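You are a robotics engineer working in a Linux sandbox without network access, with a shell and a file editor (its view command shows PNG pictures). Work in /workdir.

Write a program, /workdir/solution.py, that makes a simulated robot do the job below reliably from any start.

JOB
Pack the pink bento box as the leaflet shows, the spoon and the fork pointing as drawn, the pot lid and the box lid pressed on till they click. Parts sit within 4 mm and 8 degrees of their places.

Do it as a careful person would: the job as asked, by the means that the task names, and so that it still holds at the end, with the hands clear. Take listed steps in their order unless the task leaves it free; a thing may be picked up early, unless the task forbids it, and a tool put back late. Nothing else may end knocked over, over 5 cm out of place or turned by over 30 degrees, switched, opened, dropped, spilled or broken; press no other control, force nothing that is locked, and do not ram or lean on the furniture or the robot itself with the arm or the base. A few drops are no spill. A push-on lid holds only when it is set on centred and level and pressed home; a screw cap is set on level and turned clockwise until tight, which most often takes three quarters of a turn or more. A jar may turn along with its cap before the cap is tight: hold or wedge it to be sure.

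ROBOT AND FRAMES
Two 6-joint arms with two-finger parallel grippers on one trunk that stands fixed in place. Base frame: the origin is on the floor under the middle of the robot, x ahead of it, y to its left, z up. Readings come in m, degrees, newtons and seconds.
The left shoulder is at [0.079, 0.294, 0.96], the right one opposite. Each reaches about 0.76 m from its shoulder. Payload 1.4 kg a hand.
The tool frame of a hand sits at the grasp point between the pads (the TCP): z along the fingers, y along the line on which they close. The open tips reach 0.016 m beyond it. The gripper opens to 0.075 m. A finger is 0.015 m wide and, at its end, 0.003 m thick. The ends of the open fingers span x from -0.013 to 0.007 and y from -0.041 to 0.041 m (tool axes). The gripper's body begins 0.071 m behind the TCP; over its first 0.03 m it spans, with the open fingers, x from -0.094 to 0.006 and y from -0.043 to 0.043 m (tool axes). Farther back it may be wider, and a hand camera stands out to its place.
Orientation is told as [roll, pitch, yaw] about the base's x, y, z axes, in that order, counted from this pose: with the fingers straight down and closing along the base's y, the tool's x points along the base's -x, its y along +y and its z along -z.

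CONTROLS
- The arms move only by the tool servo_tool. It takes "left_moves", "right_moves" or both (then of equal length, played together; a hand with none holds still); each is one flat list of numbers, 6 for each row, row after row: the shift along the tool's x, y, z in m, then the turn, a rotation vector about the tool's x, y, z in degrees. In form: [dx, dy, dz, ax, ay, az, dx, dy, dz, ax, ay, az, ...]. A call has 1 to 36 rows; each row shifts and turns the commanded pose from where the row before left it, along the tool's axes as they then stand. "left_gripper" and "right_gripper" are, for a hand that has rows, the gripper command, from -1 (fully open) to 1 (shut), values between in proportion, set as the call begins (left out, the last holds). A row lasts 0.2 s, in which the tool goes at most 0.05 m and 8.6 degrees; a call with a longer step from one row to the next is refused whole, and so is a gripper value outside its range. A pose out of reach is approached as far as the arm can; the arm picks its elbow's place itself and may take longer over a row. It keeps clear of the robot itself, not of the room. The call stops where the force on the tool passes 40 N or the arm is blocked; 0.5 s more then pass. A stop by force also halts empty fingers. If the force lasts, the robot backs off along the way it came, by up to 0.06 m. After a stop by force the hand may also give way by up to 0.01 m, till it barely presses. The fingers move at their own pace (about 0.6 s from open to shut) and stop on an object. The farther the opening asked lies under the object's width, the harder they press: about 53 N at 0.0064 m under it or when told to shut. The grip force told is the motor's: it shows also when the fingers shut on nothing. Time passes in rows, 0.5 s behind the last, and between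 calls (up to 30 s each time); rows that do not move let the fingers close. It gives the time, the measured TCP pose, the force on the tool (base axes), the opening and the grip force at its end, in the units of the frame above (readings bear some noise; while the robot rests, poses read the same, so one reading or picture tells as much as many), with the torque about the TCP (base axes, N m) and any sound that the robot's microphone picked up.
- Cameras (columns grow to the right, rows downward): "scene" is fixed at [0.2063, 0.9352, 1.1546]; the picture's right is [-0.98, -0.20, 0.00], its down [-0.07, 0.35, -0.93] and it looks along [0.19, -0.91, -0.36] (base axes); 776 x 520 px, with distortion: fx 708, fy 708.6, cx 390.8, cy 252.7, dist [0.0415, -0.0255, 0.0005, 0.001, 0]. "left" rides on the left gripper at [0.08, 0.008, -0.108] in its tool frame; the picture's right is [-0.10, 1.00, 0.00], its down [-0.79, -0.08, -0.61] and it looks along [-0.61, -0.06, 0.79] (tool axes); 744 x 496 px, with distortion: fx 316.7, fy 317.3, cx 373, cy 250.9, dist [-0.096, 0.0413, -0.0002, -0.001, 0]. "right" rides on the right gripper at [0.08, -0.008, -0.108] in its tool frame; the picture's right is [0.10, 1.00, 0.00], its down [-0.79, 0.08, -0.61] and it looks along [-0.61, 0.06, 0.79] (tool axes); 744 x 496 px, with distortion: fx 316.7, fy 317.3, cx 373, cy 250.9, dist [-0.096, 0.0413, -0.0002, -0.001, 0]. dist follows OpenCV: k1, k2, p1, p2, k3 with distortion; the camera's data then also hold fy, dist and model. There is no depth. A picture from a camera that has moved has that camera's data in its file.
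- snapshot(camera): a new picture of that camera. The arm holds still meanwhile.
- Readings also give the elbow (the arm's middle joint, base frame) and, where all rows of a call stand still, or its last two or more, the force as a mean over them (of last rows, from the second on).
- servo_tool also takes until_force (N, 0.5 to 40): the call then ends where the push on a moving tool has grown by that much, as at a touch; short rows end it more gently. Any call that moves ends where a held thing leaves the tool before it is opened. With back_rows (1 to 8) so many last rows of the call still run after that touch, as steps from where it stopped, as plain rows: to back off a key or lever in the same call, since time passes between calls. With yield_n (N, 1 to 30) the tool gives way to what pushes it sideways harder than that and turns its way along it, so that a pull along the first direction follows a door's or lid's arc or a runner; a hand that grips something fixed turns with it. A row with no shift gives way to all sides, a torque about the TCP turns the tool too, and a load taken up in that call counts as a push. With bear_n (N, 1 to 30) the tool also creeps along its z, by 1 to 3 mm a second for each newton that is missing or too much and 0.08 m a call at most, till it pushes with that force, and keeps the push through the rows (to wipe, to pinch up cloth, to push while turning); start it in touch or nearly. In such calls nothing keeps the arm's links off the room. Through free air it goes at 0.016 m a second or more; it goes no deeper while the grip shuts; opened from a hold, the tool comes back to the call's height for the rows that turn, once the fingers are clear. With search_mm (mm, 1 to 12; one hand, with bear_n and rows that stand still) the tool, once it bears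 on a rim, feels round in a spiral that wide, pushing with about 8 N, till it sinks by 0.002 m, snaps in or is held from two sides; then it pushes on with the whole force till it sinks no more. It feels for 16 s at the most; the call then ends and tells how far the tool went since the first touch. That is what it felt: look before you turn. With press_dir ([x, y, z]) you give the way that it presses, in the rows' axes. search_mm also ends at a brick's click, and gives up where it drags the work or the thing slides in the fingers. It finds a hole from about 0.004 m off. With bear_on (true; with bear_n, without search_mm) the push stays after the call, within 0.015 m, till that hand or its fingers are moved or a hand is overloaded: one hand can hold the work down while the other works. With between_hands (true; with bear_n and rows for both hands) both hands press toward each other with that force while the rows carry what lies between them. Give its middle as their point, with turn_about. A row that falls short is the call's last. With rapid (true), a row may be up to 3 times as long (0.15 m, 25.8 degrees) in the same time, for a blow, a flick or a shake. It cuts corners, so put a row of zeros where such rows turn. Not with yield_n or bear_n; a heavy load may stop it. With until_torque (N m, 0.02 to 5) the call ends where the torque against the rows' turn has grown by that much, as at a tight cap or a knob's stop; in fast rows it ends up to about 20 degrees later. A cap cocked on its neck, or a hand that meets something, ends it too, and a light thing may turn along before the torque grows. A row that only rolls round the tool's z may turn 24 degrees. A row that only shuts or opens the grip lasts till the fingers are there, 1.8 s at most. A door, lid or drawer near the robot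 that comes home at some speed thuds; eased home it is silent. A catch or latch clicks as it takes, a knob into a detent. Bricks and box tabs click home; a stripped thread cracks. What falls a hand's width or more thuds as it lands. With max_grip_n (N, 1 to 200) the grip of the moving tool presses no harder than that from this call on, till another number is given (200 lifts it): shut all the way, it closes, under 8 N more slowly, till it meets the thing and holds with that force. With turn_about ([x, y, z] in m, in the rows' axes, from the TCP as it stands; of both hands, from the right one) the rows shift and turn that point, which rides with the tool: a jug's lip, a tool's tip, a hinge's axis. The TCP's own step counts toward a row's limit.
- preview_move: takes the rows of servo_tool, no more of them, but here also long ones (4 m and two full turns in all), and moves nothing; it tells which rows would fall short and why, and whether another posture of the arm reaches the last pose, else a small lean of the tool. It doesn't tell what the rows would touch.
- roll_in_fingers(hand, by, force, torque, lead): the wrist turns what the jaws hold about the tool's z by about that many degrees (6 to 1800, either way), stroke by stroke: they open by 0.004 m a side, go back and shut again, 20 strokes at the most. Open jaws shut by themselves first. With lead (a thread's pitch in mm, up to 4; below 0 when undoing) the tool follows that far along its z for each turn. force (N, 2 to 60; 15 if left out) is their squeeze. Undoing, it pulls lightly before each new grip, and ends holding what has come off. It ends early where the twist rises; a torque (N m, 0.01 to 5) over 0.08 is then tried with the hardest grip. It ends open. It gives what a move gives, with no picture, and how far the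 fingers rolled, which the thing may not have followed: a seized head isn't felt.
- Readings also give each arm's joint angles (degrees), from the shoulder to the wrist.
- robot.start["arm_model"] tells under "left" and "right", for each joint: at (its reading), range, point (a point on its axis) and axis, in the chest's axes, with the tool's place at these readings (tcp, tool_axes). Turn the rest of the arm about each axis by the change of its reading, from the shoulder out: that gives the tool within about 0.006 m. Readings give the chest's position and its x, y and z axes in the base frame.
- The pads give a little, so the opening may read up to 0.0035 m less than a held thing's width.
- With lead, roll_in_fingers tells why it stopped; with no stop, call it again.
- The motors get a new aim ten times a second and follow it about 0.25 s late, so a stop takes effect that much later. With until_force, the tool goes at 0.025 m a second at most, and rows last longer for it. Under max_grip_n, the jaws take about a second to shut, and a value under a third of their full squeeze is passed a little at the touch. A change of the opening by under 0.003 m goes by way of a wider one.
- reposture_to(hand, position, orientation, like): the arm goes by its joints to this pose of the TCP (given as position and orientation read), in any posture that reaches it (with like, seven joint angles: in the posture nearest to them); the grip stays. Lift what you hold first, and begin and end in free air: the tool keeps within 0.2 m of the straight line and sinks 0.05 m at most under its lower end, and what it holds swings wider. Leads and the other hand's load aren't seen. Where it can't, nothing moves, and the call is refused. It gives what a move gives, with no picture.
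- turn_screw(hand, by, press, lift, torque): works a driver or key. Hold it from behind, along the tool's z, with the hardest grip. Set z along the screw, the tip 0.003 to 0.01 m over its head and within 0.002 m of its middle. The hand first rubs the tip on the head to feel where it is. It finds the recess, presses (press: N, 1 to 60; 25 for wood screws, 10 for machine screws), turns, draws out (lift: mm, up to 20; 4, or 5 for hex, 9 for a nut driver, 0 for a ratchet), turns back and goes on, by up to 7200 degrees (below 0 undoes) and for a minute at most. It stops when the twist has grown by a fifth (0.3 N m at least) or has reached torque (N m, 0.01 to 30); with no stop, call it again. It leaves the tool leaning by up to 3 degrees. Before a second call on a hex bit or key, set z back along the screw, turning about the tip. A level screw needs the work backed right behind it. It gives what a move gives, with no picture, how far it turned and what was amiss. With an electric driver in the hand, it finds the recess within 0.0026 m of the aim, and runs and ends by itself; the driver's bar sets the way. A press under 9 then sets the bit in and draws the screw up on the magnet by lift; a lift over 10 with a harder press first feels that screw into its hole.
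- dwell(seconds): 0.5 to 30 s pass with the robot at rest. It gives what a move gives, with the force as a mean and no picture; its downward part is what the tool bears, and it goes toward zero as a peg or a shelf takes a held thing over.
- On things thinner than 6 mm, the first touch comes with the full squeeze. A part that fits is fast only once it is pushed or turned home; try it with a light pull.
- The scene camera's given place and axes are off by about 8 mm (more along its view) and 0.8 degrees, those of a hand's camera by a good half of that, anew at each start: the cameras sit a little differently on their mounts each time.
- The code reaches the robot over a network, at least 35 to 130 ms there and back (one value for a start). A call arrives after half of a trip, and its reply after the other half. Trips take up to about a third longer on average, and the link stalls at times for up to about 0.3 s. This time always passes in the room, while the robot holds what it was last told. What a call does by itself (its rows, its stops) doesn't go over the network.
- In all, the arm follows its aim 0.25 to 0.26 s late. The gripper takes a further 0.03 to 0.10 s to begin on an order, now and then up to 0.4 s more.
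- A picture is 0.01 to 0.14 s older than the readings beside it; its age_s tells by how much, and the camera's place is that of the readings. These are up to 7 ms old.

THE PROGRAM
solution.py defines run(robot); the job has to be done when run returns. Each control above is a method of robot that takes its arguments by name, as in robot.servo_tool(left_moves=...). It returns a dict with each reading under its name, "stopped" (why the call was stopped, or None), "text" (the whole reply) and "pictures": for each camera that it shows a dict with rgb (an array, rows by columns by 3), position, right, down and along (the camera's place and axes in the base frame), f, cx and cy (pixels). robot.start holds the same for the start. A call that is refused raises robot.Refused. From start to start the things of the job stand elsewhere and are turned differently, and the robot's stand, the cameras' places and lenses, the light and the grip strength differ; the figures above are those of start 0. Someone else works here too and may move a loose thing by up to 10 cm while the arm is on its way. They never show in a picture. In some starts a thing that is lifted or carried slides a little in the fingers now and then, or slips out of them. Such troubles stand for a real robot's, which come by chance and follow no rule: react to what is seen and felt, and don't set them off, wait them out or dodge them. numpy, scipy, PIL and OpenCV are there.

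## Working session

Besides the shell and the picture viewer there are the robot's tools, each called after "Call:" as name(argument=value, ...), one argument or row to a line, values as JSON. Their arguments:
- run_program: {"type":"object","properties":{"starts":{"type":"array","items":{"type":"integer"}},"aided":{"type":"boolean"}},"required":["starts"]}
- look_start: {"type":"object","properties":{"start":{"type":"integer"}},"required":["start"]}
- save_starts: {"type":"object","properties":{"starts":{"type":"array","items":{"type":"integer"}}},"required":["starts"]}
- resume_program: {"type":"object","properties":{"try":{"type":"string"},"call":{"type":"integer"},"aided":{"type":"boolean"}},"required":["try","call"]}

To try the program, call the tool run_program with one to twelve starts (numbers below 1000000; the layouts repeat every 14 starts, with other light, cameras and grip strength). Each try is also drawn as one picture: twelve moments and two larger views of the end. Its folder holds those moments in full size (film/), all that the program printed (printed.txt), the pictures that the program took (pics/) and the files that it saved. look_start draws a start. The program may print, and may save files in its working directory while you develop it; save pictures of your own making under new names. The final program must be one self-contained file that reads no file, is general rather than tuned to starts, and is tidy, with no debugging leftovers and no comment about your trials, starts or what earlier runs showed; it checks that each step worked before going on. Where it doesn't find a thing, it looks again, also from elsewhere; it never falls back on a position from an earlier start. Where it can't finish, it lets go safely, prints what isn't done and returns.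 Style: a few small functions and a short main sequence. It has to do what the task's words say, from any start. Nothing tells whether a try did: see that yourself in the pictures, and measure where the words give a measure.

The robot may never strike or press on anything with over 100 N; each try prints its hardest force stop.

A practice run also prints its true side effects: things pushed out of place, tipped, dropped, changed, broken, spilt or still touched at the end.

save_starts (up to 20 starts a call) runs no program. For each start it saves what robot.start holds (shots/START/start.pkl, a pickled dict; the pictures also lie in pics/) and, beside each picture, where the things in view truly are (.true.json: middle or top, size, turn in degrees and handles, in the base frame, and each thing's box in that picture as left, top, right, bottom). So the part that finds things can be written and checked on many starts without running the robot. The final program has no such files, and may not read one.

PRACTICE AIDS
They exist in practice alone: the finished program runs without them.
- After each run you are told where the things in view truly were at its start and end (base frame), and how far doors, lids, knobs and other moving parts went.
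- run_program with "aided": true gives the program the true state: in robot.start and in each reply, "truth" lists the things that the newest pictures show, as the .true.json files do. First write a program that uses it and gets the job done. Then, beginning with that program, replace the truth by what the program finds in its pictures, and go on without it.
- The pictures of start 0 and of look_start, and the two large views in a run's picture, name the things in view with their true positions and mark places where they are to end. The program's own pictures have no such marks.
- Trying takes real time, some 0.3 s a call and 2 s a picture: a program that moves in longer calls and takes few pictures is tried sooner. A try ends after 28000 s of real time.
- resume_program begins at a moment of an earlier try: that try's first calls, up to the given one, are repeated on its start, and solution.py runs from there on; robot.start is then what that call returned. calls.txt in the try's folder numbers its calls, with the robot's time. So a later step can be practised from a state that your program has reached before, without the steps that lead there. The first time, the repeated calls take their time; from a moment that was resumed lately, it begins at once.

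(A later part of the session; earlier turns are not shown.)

```bash
cd /workdir/tmp; wc -l src/*; cat build.py; cat src/a_geom.py src/b_shapes.py
```

```text
  128 src/a_geom.py
   57 src/b2_arm.py
  114 src/b_shapes.py
  182 src/c_vision.py
  167 src/d_arm.py
  103 src/e2_scene.py
   80 src/e_scene.py
  137 src/f_plan.py
  317 src/g_skills.py
  166 src/h_main.py
 1451 total
import sys,glob
src=''.join(open(f).read() for f in sorted(glob.glob('/workdir/tmp/src/[a-h]*_*.py')))
if len(sys.argv)>1:
    src+='\n\n'+open('/workdir/tmp/harness.py').read()+''.join(open('/workdir/tmp/'+f).read() for f in sys.argv[1:])
compile(src,'solution.py','exec');open('/workdir/solution.py','w').write(src);print(len(src.splitlines()),'lines')
"""Packs the bento box as the leaflet shows.

Poses are 4x4 matrices and lengths are metres. A thing's frame lies in the middle of its
underside. Things are found by fitting their outlines to pictures of the hand cameras.
"""
from collections import namedtuple
from contextlib import suppress
from functools import cache, reduce
from itertools import islice, product

import cv2
import numpy as np
from numpy.linalg import inv, norm
from scipy.optimize import least_squares
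from scipy.spatial import ConvexHull
from scipy.spatial.transform import Rotation

MM = 0.001
TABLE = 0.745
WORK_AREA = (0.17, 0.95, 0.7)  # nearest and farthest x, widest y
UP = np.array([0.0, 0.0, 1.0])
DOWNWARD = np.diag([-1.0, 1.0, -1.0, 1.0])


# ---------------------------------------------------------------- geometry

def frame(x=0.0, y=0.0, z=0.0, roll=0.0, pitch=0.0, yaw=0.0):
    pose = np.eye(4)
    pose[:3, :3] = Rotation.from_euler('xyz', [roll, pitch, yaw], degrees=True).as_matrix()
    pose[:3, 3] = x, y, z
    return pose


def motion(step):
    """The pose for a shift and a rotation vector."""
    pose = np.eye(4)
    pose[:3, :3] = cv2.Rodrigues(np.array(step[3:], float))[0]
    pose[:3, 3] = step[:3]
    return pose


def step_of(pose):
    return np.r_[pose[:3, 3], Rotation.from_matrix(pose[:3, :3]).as_rotvec()]


def apply(pose, points):
    return np.asarray(points) @ pose[:3, :3].T + pose[:3, 3]


def unit(vectors):
    return vectors / (norm(vectors, axis=-1, keepdims=True) + 1e-12)


def cross(a, b):
    return a[..., [1, 2, 0]] * b[..., [2, 0, 1]] - a[..., [2, 0, 1]] * b[..., [1, 2, 0]]


def wrap(degrees, period=360):
    return (degrees + period / 2) % period - period / 2


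def yaw_of(pose):
    return np.degrees(np.arctan2(pose[1, 0] - pose[0, 1], pose[0, 0] + pose[1, 1]))


def slant(pose):
    return np.degrees(np.arccos(np.clip(pose[2, 2], -1, 1)))


def levelled(pose):
    return frame(*pose[:3, 3], yaw=yaw_of(pose))


def pointing(x, y, z, yaw, tilt=0.0, lean=0.0):
    """A tool pose: the fingers point down, tilted ahead and leaning to the left."""
    return frame(x, y, z, yaw=yaw) @ frame(roll=lean) @ frame(pitch=-tilt) @ DOWNWARD


def angles_of(tool):
    """Yaw, tilt and lean of a tool pose."""
    yaw, lean, pitch = Rotation.from_matrix((tool @ DOWNWARD)[:3, :3]).as_euler('ZXY', degrees=True)
    return np.array([yaw, -pitch, lean])


def raised(pose, height):
    return frame(z=height) @ pose


def ring(length, width, radius, z, x=0.0, y=0.0, steps=10):
    """A level rounded rectangle, anticlockwise; given in mm."""
    angle = np.radians(np.arange(4)[:, None] * 90 + np.linspace(0, 90, steps if radius else 1))
    corner = np.array([[1, 1], [-1, 1], [-1, -1], [1, -1]]) * [length / 2 - radius, width / 2 - radius]
    xy = corner[:, None] + radius * np.stack([np.cos(angle), np.sin(angle)], -1) + [x, y]
    return np.c_[xy.reshape(-1, 2), np.full(angle.size, z)] * MM


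def disc(diameter, z):
    return ring(diameter, diameter, diameter / 2, z)


def solid(corners):
    """The 22 planes, repeated as needed, that bound a convex body with few faces."""
    return np.resize(np.unique(ConvexHull(corners).equations.round(6), axis=0), (22, 4))


def block(length, width, radius, low, high, x=0.0, y=0.0):
    return solid(np.vstack([ring(length, width, radius, z, x, y, steps=5) for z in (low, high)]))


def walls(length, width, radius, thickness, height):
    rings = [ring(length - 2 * cut, width - 2 * cut, radius - cut, z, steps=3) for cut in (0, thickness) for z in (0, height)]
    return [solid(np.vstack([r[[i - 1, i]] for r in rings])) for i in range(12) if norm(rings[0][i] - rings[0][i - 1]) > MM]


def gap(solids, points):
    """About how far each point lies outside the nearest of the solids."""
    planes, ends = solids.swapaxes(0, 1).astype('f4'), np.vstack([points.T, np.ones(len(points))]).astype('f4')
    return reduce(np.maximum, (plane @ ends for plane in planes)).min(0)


def blocked(solids, eye, points):
    """Whether a solid stands between the eye and each point."""
    start = solids @ np.r_[eye, 1]
    end = np.tensordot(np.c_[points + 4 * MM * unit(eye - points), np.ones(len(points))], solids, (1, 2))
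    through = start / (start - end + 1e-12)
    enter = np.where(start > 0, np.where(end > 0, 9, through), 0).max(2)
    leave = np.where((start <= 0) & (end > 0), through, 1).min(2)
    return (enter < leave).any(1)


# ---------------------------------------------------------------- the things

ANY = (-999, 999)
COLOURS = {  # ranges of hue (degrees), saturation and value
    'pink': ((-45, 12), (0.14, 9), (0.15, 9)),
    'teal': ((60, 196), (0.15, 9), (0.12, 9)),
    'blue': ((170, 250), (0.18, 9), (0.08, 9)),
    'green': ((52, 190), (0.3, 9), (0.07, 9)),
    'yellow': ((33, 64), (0.58, 9), (0.12, 9)),
    'lemon': ((37, 64), (0.62, 9), (0.12, 9)),
    'orange': ((17, 35), (0.68, 9), (0.2, 9)),
    'red': ((-30, 20), (0.62, 9), (0.12, 9)),
    'wood': ((16, 42), (0.2, 0.65), (0.3, 9)),
    'cream': (ANY, (-9, 0.4), (0.2, 9)),
    'pale': (ANY, (-9, 0.36), (0.16, 9)),
    'white': (ANY, (-9, 0.3), (0.22, 9)),
    'dark': (ANY, ANY, (-9, 0.32)),
    'black': (ANY, ANY, (-9, 0.2)),
    'any': (ANY, ANY, ANY),
}
WOOD = np.array([1.0, 0.797, 0.58])

# An edge is the 'outline' of a convex body, a given 'border' of a coloured patch,
# or the 'rim' or 'inner' edge of the top of a wall.
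Edge = namedtuple('Edge', 'kind colour corners')
# size and corner radius in mm; period: the turn in degrees after which it looks the same
Kind = namedtuple('Kind', 'size corner period colours edges')


def body(colour, *rings):
    return Edge('outline', colour, np.vstack(rings))


def prism(colour, length, width, radius, low, high, x=0.0, bevel=0.0):
    return body(colour, *[ring(length - 2 * cut, width - 2 * cut, radius - cut, z, x) for cut, z in
                          ((bevel, low), (0, low + bevel), (0, high - bevel), (bevel, high))])


def handle(colour):
    return prism(colour, 86, 14, 7, 0, 11.6, x=18.3, bevel=1.5)


SHEET = frame(x=-0.1255, roll=63) @ frame(y=0.1485)  # the leaflet's face, from under its last drawing
KINDS = {
    'box': Kind((176, 116, 58), 18, 180, ['pink'], [
        body('pink', ring(173, 113, 16.5, 0), ring(176, 116, 18, 1.5), ring(176, 116, 18, 58)),
        Edge('rim', 'pink', ring(176, 116, 18, 58)), Edge('inner', 'pink', ring(170, 110, 15, 58))]),
    'long divider': Kind((109, 11, 36), 0, 180, ['white'], [prism('white', 109, 3, 0, 0, 36)]),
    'short divider': Kind((82, 3, 36), 0, 180, ['teal'], [prism('teal', 82, 3, 0, 0, 36)]),
    'roll': Kind((34, 34, 28), 17, 0, ['black', 'white'], [
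        prism('black', 34, 34, 17, 0, 28, bevel=0.5), Edge('border', 'white', disc(31, 28))]),
    'pot': Kind((32, 32, 21), 16, 0, ['white', 'black'], [
        prism('pale', 31.6, 31.6, 15.8, 0, 21, bevel=0.6), Edge('inner', 'pale', disc(26, 21)), Edge('inner', 'any', disc(31.2, 20.8))]),
    'cup': Kind((44, 44, 22), 22, 0, ['lemon'], [
        body('lemon', disc(35, 0), disc(43, 22)), Edge('inner', 'lemon', disc(39, 22))]),
    'pot lid': Kind((34, 34, 16), 17, 0, ['green'], [
        body('green', disc(23, 0), disc(33, 6), disc(33, 13.5), disc(29, 15.5))]),
    'tomato': Kind((27, 27, 24), 13.5, 0, ['red'], [
        body('red', *[disc(26.6 * np.cos(a), 12 + 12.3 * np.sin(a)) for a in np.radians(np.arange(-75, 76, 15))])]),
    'deck': Kind((168, 108, 17), 14, 180, ['cream'], [body('cream', ring(168, 108, 14, 3))]),
    'fork': Kind((122, 22, 12), 7, 360, ['orange'], [handle('orange'), prism('orange', 37, 22, 0, 4.5, 8, x=-42.5)]),
    'spoon': Kind((123, 26, 12), 7, 360, ['blue'], [
        handle('blue'), body('blue', disc(25.5, 7.5) * [1.45, 1, 1] - [43 * MM, 0, 0])]),
    'lid': Kind((185, 125, 27), 22, 180, ['teal'], [
        body('teal', ring(184, 124, 22, 0), ring(184, 124, 22, 8.5), ring(176, 116, 18, 12.5)),
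        body('white', ring(52, 16, 8, 12.5), ring(52, 16, 8, 25.3), ring(49, 13, 6.5, 26.8))]),
    'blue tray': Kind((260, 300, 14), 17, 180, ['blue'], [prism('blue', 260, 300, 17, 0, 13, bevel=1.5)]),
    'yellow tray': Kind((260, 300, 12), 17, 180, ['yellow'], [prism('yellow', 260, 300, 17, 0, 11.5, bevel=1.5)]),
    'leaflet': Kind((101, 32, 72), 0, 360, ['teal'], [body('teal', apply(SHEET, ring(101, 69.5, 12, 0, 125.5, -102)))]),
}
SOLIDS = {name: [block(*kind.size[:2], kind.corner, 0, kind.size[2])] for name, kind in KINDS.items()} | {
    'box': walls(176, 116, 18, 3, 58),
    'long divider': [block(109, 3, 0, 0, 36), block(8, 11, 0, 0, 36)],
    'cup': walls(44, 44, 22, 2, 22),
    'deck': [block(168, 108, 14, 0, 3), block(44, 6, 0, 0, 17),
             *[block(4, 3, 0, 0, 9, x, y) for x, y in product((-16, 16), (-39.5, -20.5, 20.5, 39.5))]],
    'fork': [block(86, 14, 7, 0, 12, x=18.3), block(37, 22, 0, 0, 8, x=-42.5)],
    'spoon': [block(86, 14, 7, 0, 12, x=18.3), block(37, 26, 12, 0, 8, x=-43)],
    'lid': [block(184, 124, 22, 0, 12.5), block(52, 16, 8, 0, 27)],
    'blue tray': walls(260, 300, 17, 5, 13) + [block(12, 12, 0, 0, 14, x * side, 115 * side)
                                               for x, side in product((-86, -16, 45, 94), (1, -1))],
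    'yellow tray': walls(260, 300, 17, 5, 12),
    'leaflet': [block(420, 297, 0, -120, 0) @ inv(SHEET)],
}


class Thing:
    """A thing and its pose. What rests in the box moves with the box."""

    def __init__(self, name, pose):
        self.name, self.kind, self.box, self.place = name, KINDS[name], None, pose
        self.tried = []  # tool poses at which gripping it failed
        self.shifts = 0

    @property
    def pose(self):
        return self.box.pose @ self.place if self.box else self.place

    @pose.setter
    def pose(self, pose):
        self.place = inv(self.box.pose) @ pose if self.box else pose

    def rest_in(self, box):
        self.box, self.pose = box, self.pose

    def solids(self):
        return np.array(SOLIDS[self.name]) @ inv(self.pose)

    def corners(self):
        if self.name == 'leaflet':
            return apply(self.pose @ SHEET, ring(430, 300, 0, 0))
        return apply(self.pose, np.vstack([edge.corners for edge in self.kind.edges]))
```

```bash
cd /workdir/tmp; cat src/b2_arm.py src/d_arm.py src/f_plan.py
```

```text
# ---------------------------------------------------------------- the arms' build

SHOULDER_AHEAD, UPPER_ARM, FOREARM, WRIST_LINK = 0.02, 0.264, 0.2523, 0.0742
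WRIST_IN_TOOL = np.array([-0.044, 0.0, -0.1665])
JOINT_RANGES = np.array([[-26, 175], [16, 158], [-72, 99.5], [-85, 85], [-113, 113]])  # rise, bend, wrist, swing, roll
STAND_FRONT, STAND_TOP = 0.17, 0.895  # the robot keeps its hand cameras off its stand
CAMERA_EDGE = np.array([0.102, 0.0, -0.125])
OPEN = 0.075
# Slices through one finger in tool axes and mm: z, x from and to, thickness at these two
FINGER = [(16, -5.4, 6.8, 2.5, 2.8), (-11, -29, 7, 5, 7.4), (-35, -50, 7.2, 12, 17.2), (-48, -88, 7.3, 16, 22.5),
          (-58, -88, 7.4, 27, 27)]
PALM = [((-95, 7), (-45, 45), (-100, -58)), ((-100, -15), (-32, 32), (-200, -100))]
CAMERA_BODY = frame(0.088, 0, -0.118, pitch=-37.6), ((-13, 13), (-22, 22), (-13, 13))
Posture = namedtuple('Posture', 'slack bend points axes')


def posture(base, tool):
    """At a tool pose: the degrees left to a limit, the elbow's bend, and the joints' points and axes."""
    wrist = apply(tool, WRIST_IN_TOOL)
    out = unit((wrist - base) * [1, 1, 0])
    side = np.array([-out[1], out[0], 0])
    swing = tool[:3, 2] @ side
    link = unit(tool[:3, 2] - swing * side)
    shoulder, knuckle = base + SHOULDER_AHEAD * out, wrist - WRIST_LINK * link
    span = knuckle - shoulder
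    cosine = (span @ span - UPPER_ARM ** 2 - FOREARM ** 2) / (2 * UPPER_ARM * FOREARM)
    bend = np.arccos(np.clip(cosine, -1, 1))
    rise = np.arctan2(span[2], span @ out) + np.arctan2(FOREARM * np.sin(bend), UPPER_ARM + FOREARM * np.cos(bend))
    elbow = shoulder + UPPER_ARM * (np.cos(rise) * out + np.sin(rise) * UP)
    hinge = cross(link, side)
    angles = np.degrees([rise, bend, rise - bend - np.arctan2(link[2], link @ out), np.arcsin(swing),
                         np.arctan2(hinge @ tool[:3, 1], -hinge @ tool[:3, 0])])
    x, _, z = apply(tool, CAMERA_EDGE)
    slack = min(*(angles - JOINT_RANGES[:, 0]), *(JOINT_RANGES[:, 1] - angles), max(x - STAND_FRONT, z - STAND_TOP) / MM)
    return Posture(slack, angles[1], np.array([base, shoulder, elbow, knuckle, wrist, wrist]),
                   np.array([UP, side, side, side, hinge, tool[:3, 2]]))


def hand_parts(opening):
    """The eight corners of each convex part of a hand, in tool axes."""
    slices = [np.array([(back, 0, z), (back, thin, z), (front, 0, z), (front, thick, z)]) * MM + [0, opening / 2, 0]
              for z, back, front, thin, thick in FINGER]
    fingers = [np.vstack(pair) * [1, side, 1] for pair in zip(slices, slices[1:]) for side in (1, -1)]
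    return fingers + [apply(pose, np.array(list(product(*spans)))[[0, 2, 4, 6, 1, 3, 5, 7]] * MM)
                      for pose, spans in [*product([np.eye(4)], PALM), CAMERA_BODY]]


@cache
def hand_points(opening, shut):
    """Points along the edges of a hand's parts, and where its fingertips pass as they shut that far."""
    ends = [(0, 4), (1, 5), (2, 6), (3, 7), (0, 2), (1, 3), (4, 6), (5, 7)]
    edges = [np.linspace(part[a], part[b], 14 if i < 4 and a % 2 and a + 4 == b else 5)
             for i, part in enumerate(hand_parts(opening)) for a, b in ends]
    return np.vstack(edges + [np.linspace(tip[a], tip[a + 4], 5) for width in np.arange(shut + 3 * MM, opening, 4 * MM)
                              for tip in hand_parts(width)[:2] for a in (0, 2)])


# ---------------------------------------------------------------- an arm

TRAVEL_HEIGHT = TABLE + 0.135
FRICTION = np.radians([0.12, 0.78, 0.4, 0.4, 0.3, 0.35])  # how far a moving joint trails its command
STIFFNESS = np.array([80, 80, 80, 10, 10, 10])  # N m a radian
SAG = 0.05  # radians that the shoulder gives for each metre of reach
STILL = np.zeros(6)
Shot = namedtuple('Shot', 'arm picture hands')  # hands: each arm's read pose and opening


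class Trouble(Exception):
    """A step did not work."""


class Blocked(Trouble):
    """A thing that is still held did not get to its place."""


class Arm:
    """One arm with its camera. Poses are true ones, unless they are called read."""

    def __init__(self, robot, name, state):
        self.robot, self.name, self.state = robot, name, state
        self.side = 1 if name == 'left' else -1
        self.base = np.array([0.06, 0.3 * self.side, 0.96])
        along, right = unit(np.array([[-0.609, -0.06 * self.side, 0.791], [-0.0977 * self.side, 0.9952, 0]]))
        self.mount = frame(0.08, 0.008 * self.side, -0.108)
        self.mount[:3, :3] = Rotation.from_matrix(np.c_[right, cross(along, right), along]).as_matrix()
        self.errors = np.r_[np.zeros(9), SAG]  # of the joints' readings, a shift, and the sag
        self.trail = np.zeros(6)  # how far the joints are behind their commands
        self.gains = np.ones(3)
        self.other = None

    def reading(self, what):
        return self.state[f'{self.name}_{what}']

    @property
    def read_pose(self):
        return frame(*self.reading('position'), *self.reading('orientation')) @ DOWNWARD

    @property
    def pose(self):
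        return self.corrected(self.read_pose)

    @property
    def opening(self):
        return self.reading('gripper_width')

    def leverage(self, read):
        """How each of the errors shifts and turns the tool."""
        *_, points, axes = posture(self.base, read)
        joints = np.r_[cross(axes, read[:3, 3] - points).T, axes.T]
        return np.c_[joints, np.eye(6, 3), joints[:, 1] * (norm((points[3] - points[1])[:2]) - 0.25)]

    def corrected(self, read, change=None):
        change = self.leverage(read) @ self.errors if change is None else change
        pose = motion(change) @ read
        pose[:3, 3] = read[:3, 3] + change[:3]
        return pose

    def aim(self, pose):
        """What the readings tell when the tool is truly at the pose."""
        read = pose
        for _ in range(3):
            read = self.corrected(pose, -self.leverage(read) @ self.errors)
        return read

    def posture(self, pose):
        return posture(self.base, self.corrected(pose, -self.leverage(pose) @ self.errors))

    def drawn_in(self, pose):
        """The pose, moved toward the shoulder till the arm reaches it with ease."""
        inward = frame(*unit((self.base - pose[:3, 3]) * [1, 1, 0]) * 0.005)
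        for steps in range(50):
            nearer = np.linalg.matrix_power(inward, steps) @ pose
            if self.posture(nearer).slack > 5:
                return nearer
        return pose

    def send(self, rows, opening=None, **options):
        if opening is not None:
            options[f'{self.name}_gripper'] = float(np.clip(1 - 2 * opening / OPEN, -1, 1))
        for first in range(0, len(rows), 36):
            moves = np.ravel(rows[first:first + 36]).tolist()
            self.state.update(self.robot.servo_tool(**{f'{self.name}_moves': moves}, **options))
            if self.state['stopped']:
                return False
        return True

    def come_to_rest(self):
        for _ in range(5):
            before = self.read_pose
            if not self.send([STILL]) or norm((self.read_pose - before)[:3, 3]) < 1.5 * MM:
                return

    def joint_step(self, start, end):
        change = np.r_[(end - start)[:3, 3], step_of(end @ inv(start))[3:]]
        return np.linalg.lstsq(self.leverage(start)[:, :6], change, 1e-3)[0]

    def command(self, read):
        """What to command for the joints to come to rest at a pose."""
        return self.corrected(read, self.leverage(read)[:, :6] @ self.trail)

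    def follow(self, *poses, stride=0.045, touching=False, push=0, **options):
        """Moves in straight lines, allowing for the joints' friction; tells whether nothing stopped it.

        Where it may be touching something, a miss is not taken for a drift. It ends pushing down by so many N.
        """
        reached = self.read_pose
        commands = [self.command(reached)]
        for goal in map(self.aim, poses):
            load = -push * self.leverage(goal)[2, :6] / STIFFNESS
            self.trail = FRICTION * np.clip((self.joint_step(reached, goal) + load) / (0.3 * FRICTION), -1, 1)
            commands += [self.command(reached)] * (len(poses) == 1)
            self.trail += load
            commands.append(self.command(goal))
            reached = goal
        rows = []
        for start, end in zip(commands, commands[1:]):
            step = step_of(inv(start) @ end)
            unbending = abs(np.log((posture(self.base, start).bend + 5) / (posture(self.base, end).bend + 5)))
            count = int(max(norm(step[:3]) / stride, np.degrees(norm(step[3:])) / 8, unbending / 0.08)) + 1
            rows += [np.r_[step[:3] @ motion(step * i / count)[:3, :3], np.degrees(step[3:])] / count for i in range(count)]
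        done = self.send(rows, **options)
        if done and abs(self.joint_step(self.read_pose, reached)[:3]).max() > 0.025 and not (touching or push):
            self.come_to_rest()
        miss = self.joint_step(self.read_pose, reached)
        self.trail = done * (self.trail + (miss if touching or push else 0.4 * np.clip(miss, -FRICTION, FRICTION)))
        return done

    def polar(self, pose):
        x, y, _ = pose[:3, 3] - self.base
        return np.r_[np.hypot(x, y), np.arctan2(y, x), pose[2, 3], angles_of(pose)]

    def travel(self, *goals, **options):
        """Goes up, round the shoulder above all things, and down through the goals."""
        start, end = self.polar(self.pose), self.polar(goals[0])
        above = [np.r_[p[:2], max(p[2], TRAVEL_HEIGHT), p[3:]] for p in (start, end)]
        if abs(start[1] - end[1]) > 0.15:
            above[1:1] = [np.r_[min(p[0], 0.5), p[1:]] for p in above]
        way = [p for a, b in zip(above, above[1:])
               for p in np.linspace(a, b, int((abs(b - a) / [0.04, 0.08, 0.04, 7, 7, 7]).max()) + 2)[:-1]]
        way = [pointing(self.base[0] + r * np.cos(a), self.base[1] + r * np.sin(a), *rest) for r, a, *rest in way + above[-1:]]
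        return self.follow(*map(self.drawn_in, way), *goals, **options)

    def park(self):
        rest = pointing(0.25, 0.33 * self.side, 1.0, 0, 10)
        if norm(step_of(inv(rest) @ self.pose)) > 0.05:
            self.travel(rest, opening=OPEN)

    def shoot(self):
        picture = self.robot.snapshot(camera=self.name)['pictures'][self.name]
        return Shot(self, picture, {arm: (arm.read_pose, arm.opening) for arm in (self, self.other)})

    def view(self, shot=None):
        """A new picture, or the given one, with both hands marked as being in the way."""
        shot = shot or self.shoot()
        tools = {arm: arm.corrected(read) for arm, (read, _) in shot.hands.items()}
        view = View(shot.picture, tools[self] @ self.mount, self.gains)
        parts = [apply(tools[arm], part) for arm, (_, opening) in shot.hands.items() for part in hand_parts(opening)]
        parts = [part for part in parts if apply(inv(view.pose), part)[:, 2].min() > 0.01]
        view.blockers = np.array([solid(part) for part in parts])
        for part in parts:
            view.hide(part)
        return view


# ---------------------------------------------------------------- planning

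HOVER = 0.06
STOP_COST = 3.5
LET_GO = 6  # mm by which the fingers open to let go
# Where the fingertips go in a thing's frame and how wide it is there (mm), their heading, and what that costs
Spot = namedtuple('Spot', 'x y z width heading cost', defaults=(0, 0))
# The grip in N, and by how many degrees the closing fingers may twist and tip the thing
Hold = namedtuple('Hold', 'force twist tip spots')
HANDLE = [Spot(0, 0, 2.5, 14), Spot(38, 0, 2.5, 14, cost=3)]
HOLDS = {
    'box': Hold(40, 0, 0, [spot for side in (1, -1) for spot in (Spot(15, 56.5 * side, 44, 3), Spot(86.5 * side, 15, 44, 3, 90))]),
    'long divider': Hold(40, 50, 7, [Spot(-27, 0, 22, 3)]),
    'short divider': Hold(40, 10, 7, [Spot(0, 0, 22, 3)]),
    'roll': Hold(10, 0, 6, [Spot(0, 0, 17, 34)]),
    'pot': Hold(15, 0, 0, [Spot(0, 0, 9, 32), Spot(0, 0, 14, 32, cost=3)]),
    'cup': Hold(10, 0, 0, [Spot(0, 0, 11, 43.5)]),
    'pot lid': Hold(20, 0, 0, [Spot(0, 0, 4, 33.5)]),
    'tomato': Hold(8, 0, 0, [Spot(0, 0, 7.5, 27)]),
    'deck': Hold(40, 0, 7, [Spot(0, 0, 5, 6)]),
    'fork': Hold(25, 30, 7, HANDLE + [Spot(-33, 0, 2, 22, cost=4)]),
    'spoon': Hold(25, 30, 7, HANDLE + [Spot(-43, 0, 2, 26, cost=4)]),
    'lid': Hold(40, 10, 7, [Spot(0, 0, 14.5, 16)]),
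}
# A way to hold a thing that is at a given pose: the tool goes to pose @ turn @ grasp
Way = namedtuple('Way', 'cost arm grasp width turn opening')
Move = namedtuple('Move', 'cost pick place')


def cost_of(option):
    return option.cost


@cache
def grasps(name):
    """Tool poses in the thing's frame, each with its spot, the frame of that spot, and its tilt."""
    period, result = KINDS[name].period, []
    for spot, back, tilt in product(HOLDS[name].spots, (0, 180) if period else (0,), [*range(0, 51, 5), 53, 56, 58]):
        height = spot.z + 4 * np.cos(np.radians(tilt)) + 6.8 * np.sin(np.radians(tilt))
        pivot = frame(yaw=back * (period == 180)) @ frame(spot.x * MM, spot.y * MM, height * MM, yaw=back * (period == 360))
        result.append((pivot @ pointing(0, 0, 0, spot.heading, tilt) @ frame(z=-0.012), spot, pivot, tilt))
    return result


@cache
def turns(name, picking):
    """The turns of a thing that do no harm, each with its cost and how much wider the hand opens, the cheapest first."""
    hold, (length, *_), period = HOLDS[name], KINDS[name].size, KINDS[name].period
    tips = {0, hold.tip, -hold.tip}
    if not period:
        options = [(abs(roll) / 6, frame(z=length * MM / 2 * np.radians(abs(roll)), roll=roll, yaw=yaw), 0)
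                   for yaw, roll in product(range(0, 360, 10), tips)]
    elif picking:
        options = [(4 * (yaw / (hold.twist + 1)) ** 2 + abs(yaw) / 10 + abs(roll) / 4, frame(roll=roll, yaw=yaw), abs(yaw) * 0.6)
                   for yaw, roll in product(range(-hold.twist, hold.twist + 1, 10), tips)]
    else:
        options = [(0, frame(yaw=yaw), 0) for yaw in range(0, 360, 360 if name == 'box' else period)]
    margins = [(0, 22, 0), (2, 8, 0)] if picking else [(0, LET_GO, 0)]
    margins += [(7, 8, 2.8), (7, 8, -2.8)] * (picking and period == 360)
    return sorted(((cost + extra, turn @ frame(y=aside * MM), (wider + margin) * MM)
                   for (cost, turn, wider), (extra, margin, aside) in product(options, margins)), key=lambda item: item[0])


def strain(arm, tool, points, solids, care):
    """How awkward a tool pose is: near the joints' limits, near other things, or unsteady with a straight arm."""
    slack, bend, *_ = arm.posture(tool)
    if slack < 2 or arm.posture(raised(tool, HOVER)).slack < 0:
        return np.inf
    hand = apply(tool, points)
    room = min(gap(solids, hand).min(), hand[points[:, 2] < -0.04, 2].min() - TABLE) / MM
    return ((max(20 - slack, 0) / 9) ** 2 + 2 / slack + care * (max(80 - bend, 0) / 25) ** 2
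            + (max(8 - room, 0) / 4) ** 2 + 3 * max(-room, 0) + 15 * (room < -0.7))


def ways(scene, thing, pose, purpose, budget=np.inf):
    """For each arm and grasp, the best way to 'pick' the thing from the pose, or to 'stop' or 'place' it there."""
    solids, picking, result = scene.solids(pose[:3, 3], 0.2, thing), purpose == 'pick', []
    choices = list(product(scene.arms, grasps(thing.name)))
    for (arm, (grasp, spot, pivot, tilt)), limit in zip(choices, np.broadcast_to(budget, len(choices))):
        best = Way(np.inf, arm, grasp, spot.width * MM, None, None)
        cost = spot.cost * picking + ((tilt - 18) / 25) ** 2
        if purpose == 'place':
            cost += np.inf if spot.cost else (max(tilt - 30, 0) / 7) ** 2
        for extra, turn, wider in turns(thing.name, picking):
            if cost + extra + 0.05 >= min(best.cost, limit):
                break
            turn, opening = pivot @ turn @ inv(pivot) if picking else turn, min(best.width + wider, OPEN)
            tool = pose @ turn @ grasp
            total = cost + extra + strain(arm, tool, hand_points(opening, best.width), solids, 0.2 if picking else 1)
            if picking and total < best.cost:
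                total += 3 * sum(norm(step_of(inv(tool) @ tried) / np.repeat([0.02, 0.25], 3)) < 1 for tried in thing.tried)
                if thing.kind.period and abs(yaw_of(turn)) > 5:
                    total += 6 * (gap(solids, apply(pose @ turn @ inv(thing.pose), thing.corners())).min() < 2 * MM)
            best = min(best, best._replace(cost=total, turn=turn, opening=opening), key=cost_of)
        result.append(best)
    return result


def best_move(picks, places):
    return min((Move(pick.cost + place.cost, pick, place) for pick, place in zip(picks, places)), key=cost_of)


def free_pose(scene, thing, yaws, wanted, ignored=()):
    """An upright pose on the table or on a tray, with room about it, near the wanted place and the first yaw."""
    step = 5 * MM
    grid = np.stack(np.meshgrid(np.arange(0.18, 0.7, step), np.arange(-0.55, 0.55, step), [TABLE + 9 * MM]), -1)[:, :, 0]
    table = ConvexHull(np.vstack([other.corners()[:, :2] for other in scene.things if other.name != 'leaflet'])).equations
    room = gap(scene.solids(MIDDLE, 1, thing, *ignored), grid.reshape(-1, 3)).reshape(grid.shape[:2])
    room = np.minimum(room, 0.02 - (grid[..., :2] @ table[:, :2].T + table[:, 2]).max(2)).astype('f4')
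    costs = []
    for yaw in yaws:
        shape = np.zeros((51, 51), 'u1')
        cells = apply(frame(yaw=yaw), ring(*thing.kind.size[:2], thing.kind.corner, 0))[:, :2] / step + 25
        cv2.fillConvexPoly(shape, np.rint(cells).astype('i4'), 1)
        least = cv2.erode(room, shape, borderValue=0)
        costs.append(norm(grid[..., :2] - wanted, axis=2) + abs(yaw - yaws[0]) * MM - 3 * np.minimum(least, 0.035) + (least < 6 * MM))
    turn, row, column = np.unravel_index(np.argmin(costs), np.shape(costs))
    return scene.standing(frame(*grid[row, column], yaw=yaws[turn]))


def plan(scene, thing, goal, purpose):
    """The move to the goal, or to a stop on the way where the thing can be taken anew; and that stop."""
    picks, places = ways(scene, thing, thing.pose, 'pick'), ways(scene, thing, goal, purpose)
    pick_costs, place_costs = np.minimum([[way.cost for way in picks], [way.cost for way in places]], 999)
    best, stop = best_move(picks, places), None
    total = best.cost
    for y, yaw in product((0.15, -0.15, 0), range(0, thing.kind.period or 1, 45)):
        if total > pick_costs.min() + place_costs.min() + STOP_COST + 0.7:
            pose = free_pose(scene, thing, [yaw], (0.41, y))
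            first = best_move(picks, ways(scene, thing, pose, 'stop', total - STOP_COST - place_costs.min() - pick_costs))
            if first.cost < np.inf:
                second = best_move(ways(scene, thing, pose, 'pick', total - STOP_COST - first.cost - place_costs), places)
                if first.cost + STOP_COST + second.cost < total:
                    best, stop, total = first, pose, first.cost + STOP_COST + second.cost
    return best, stop
```

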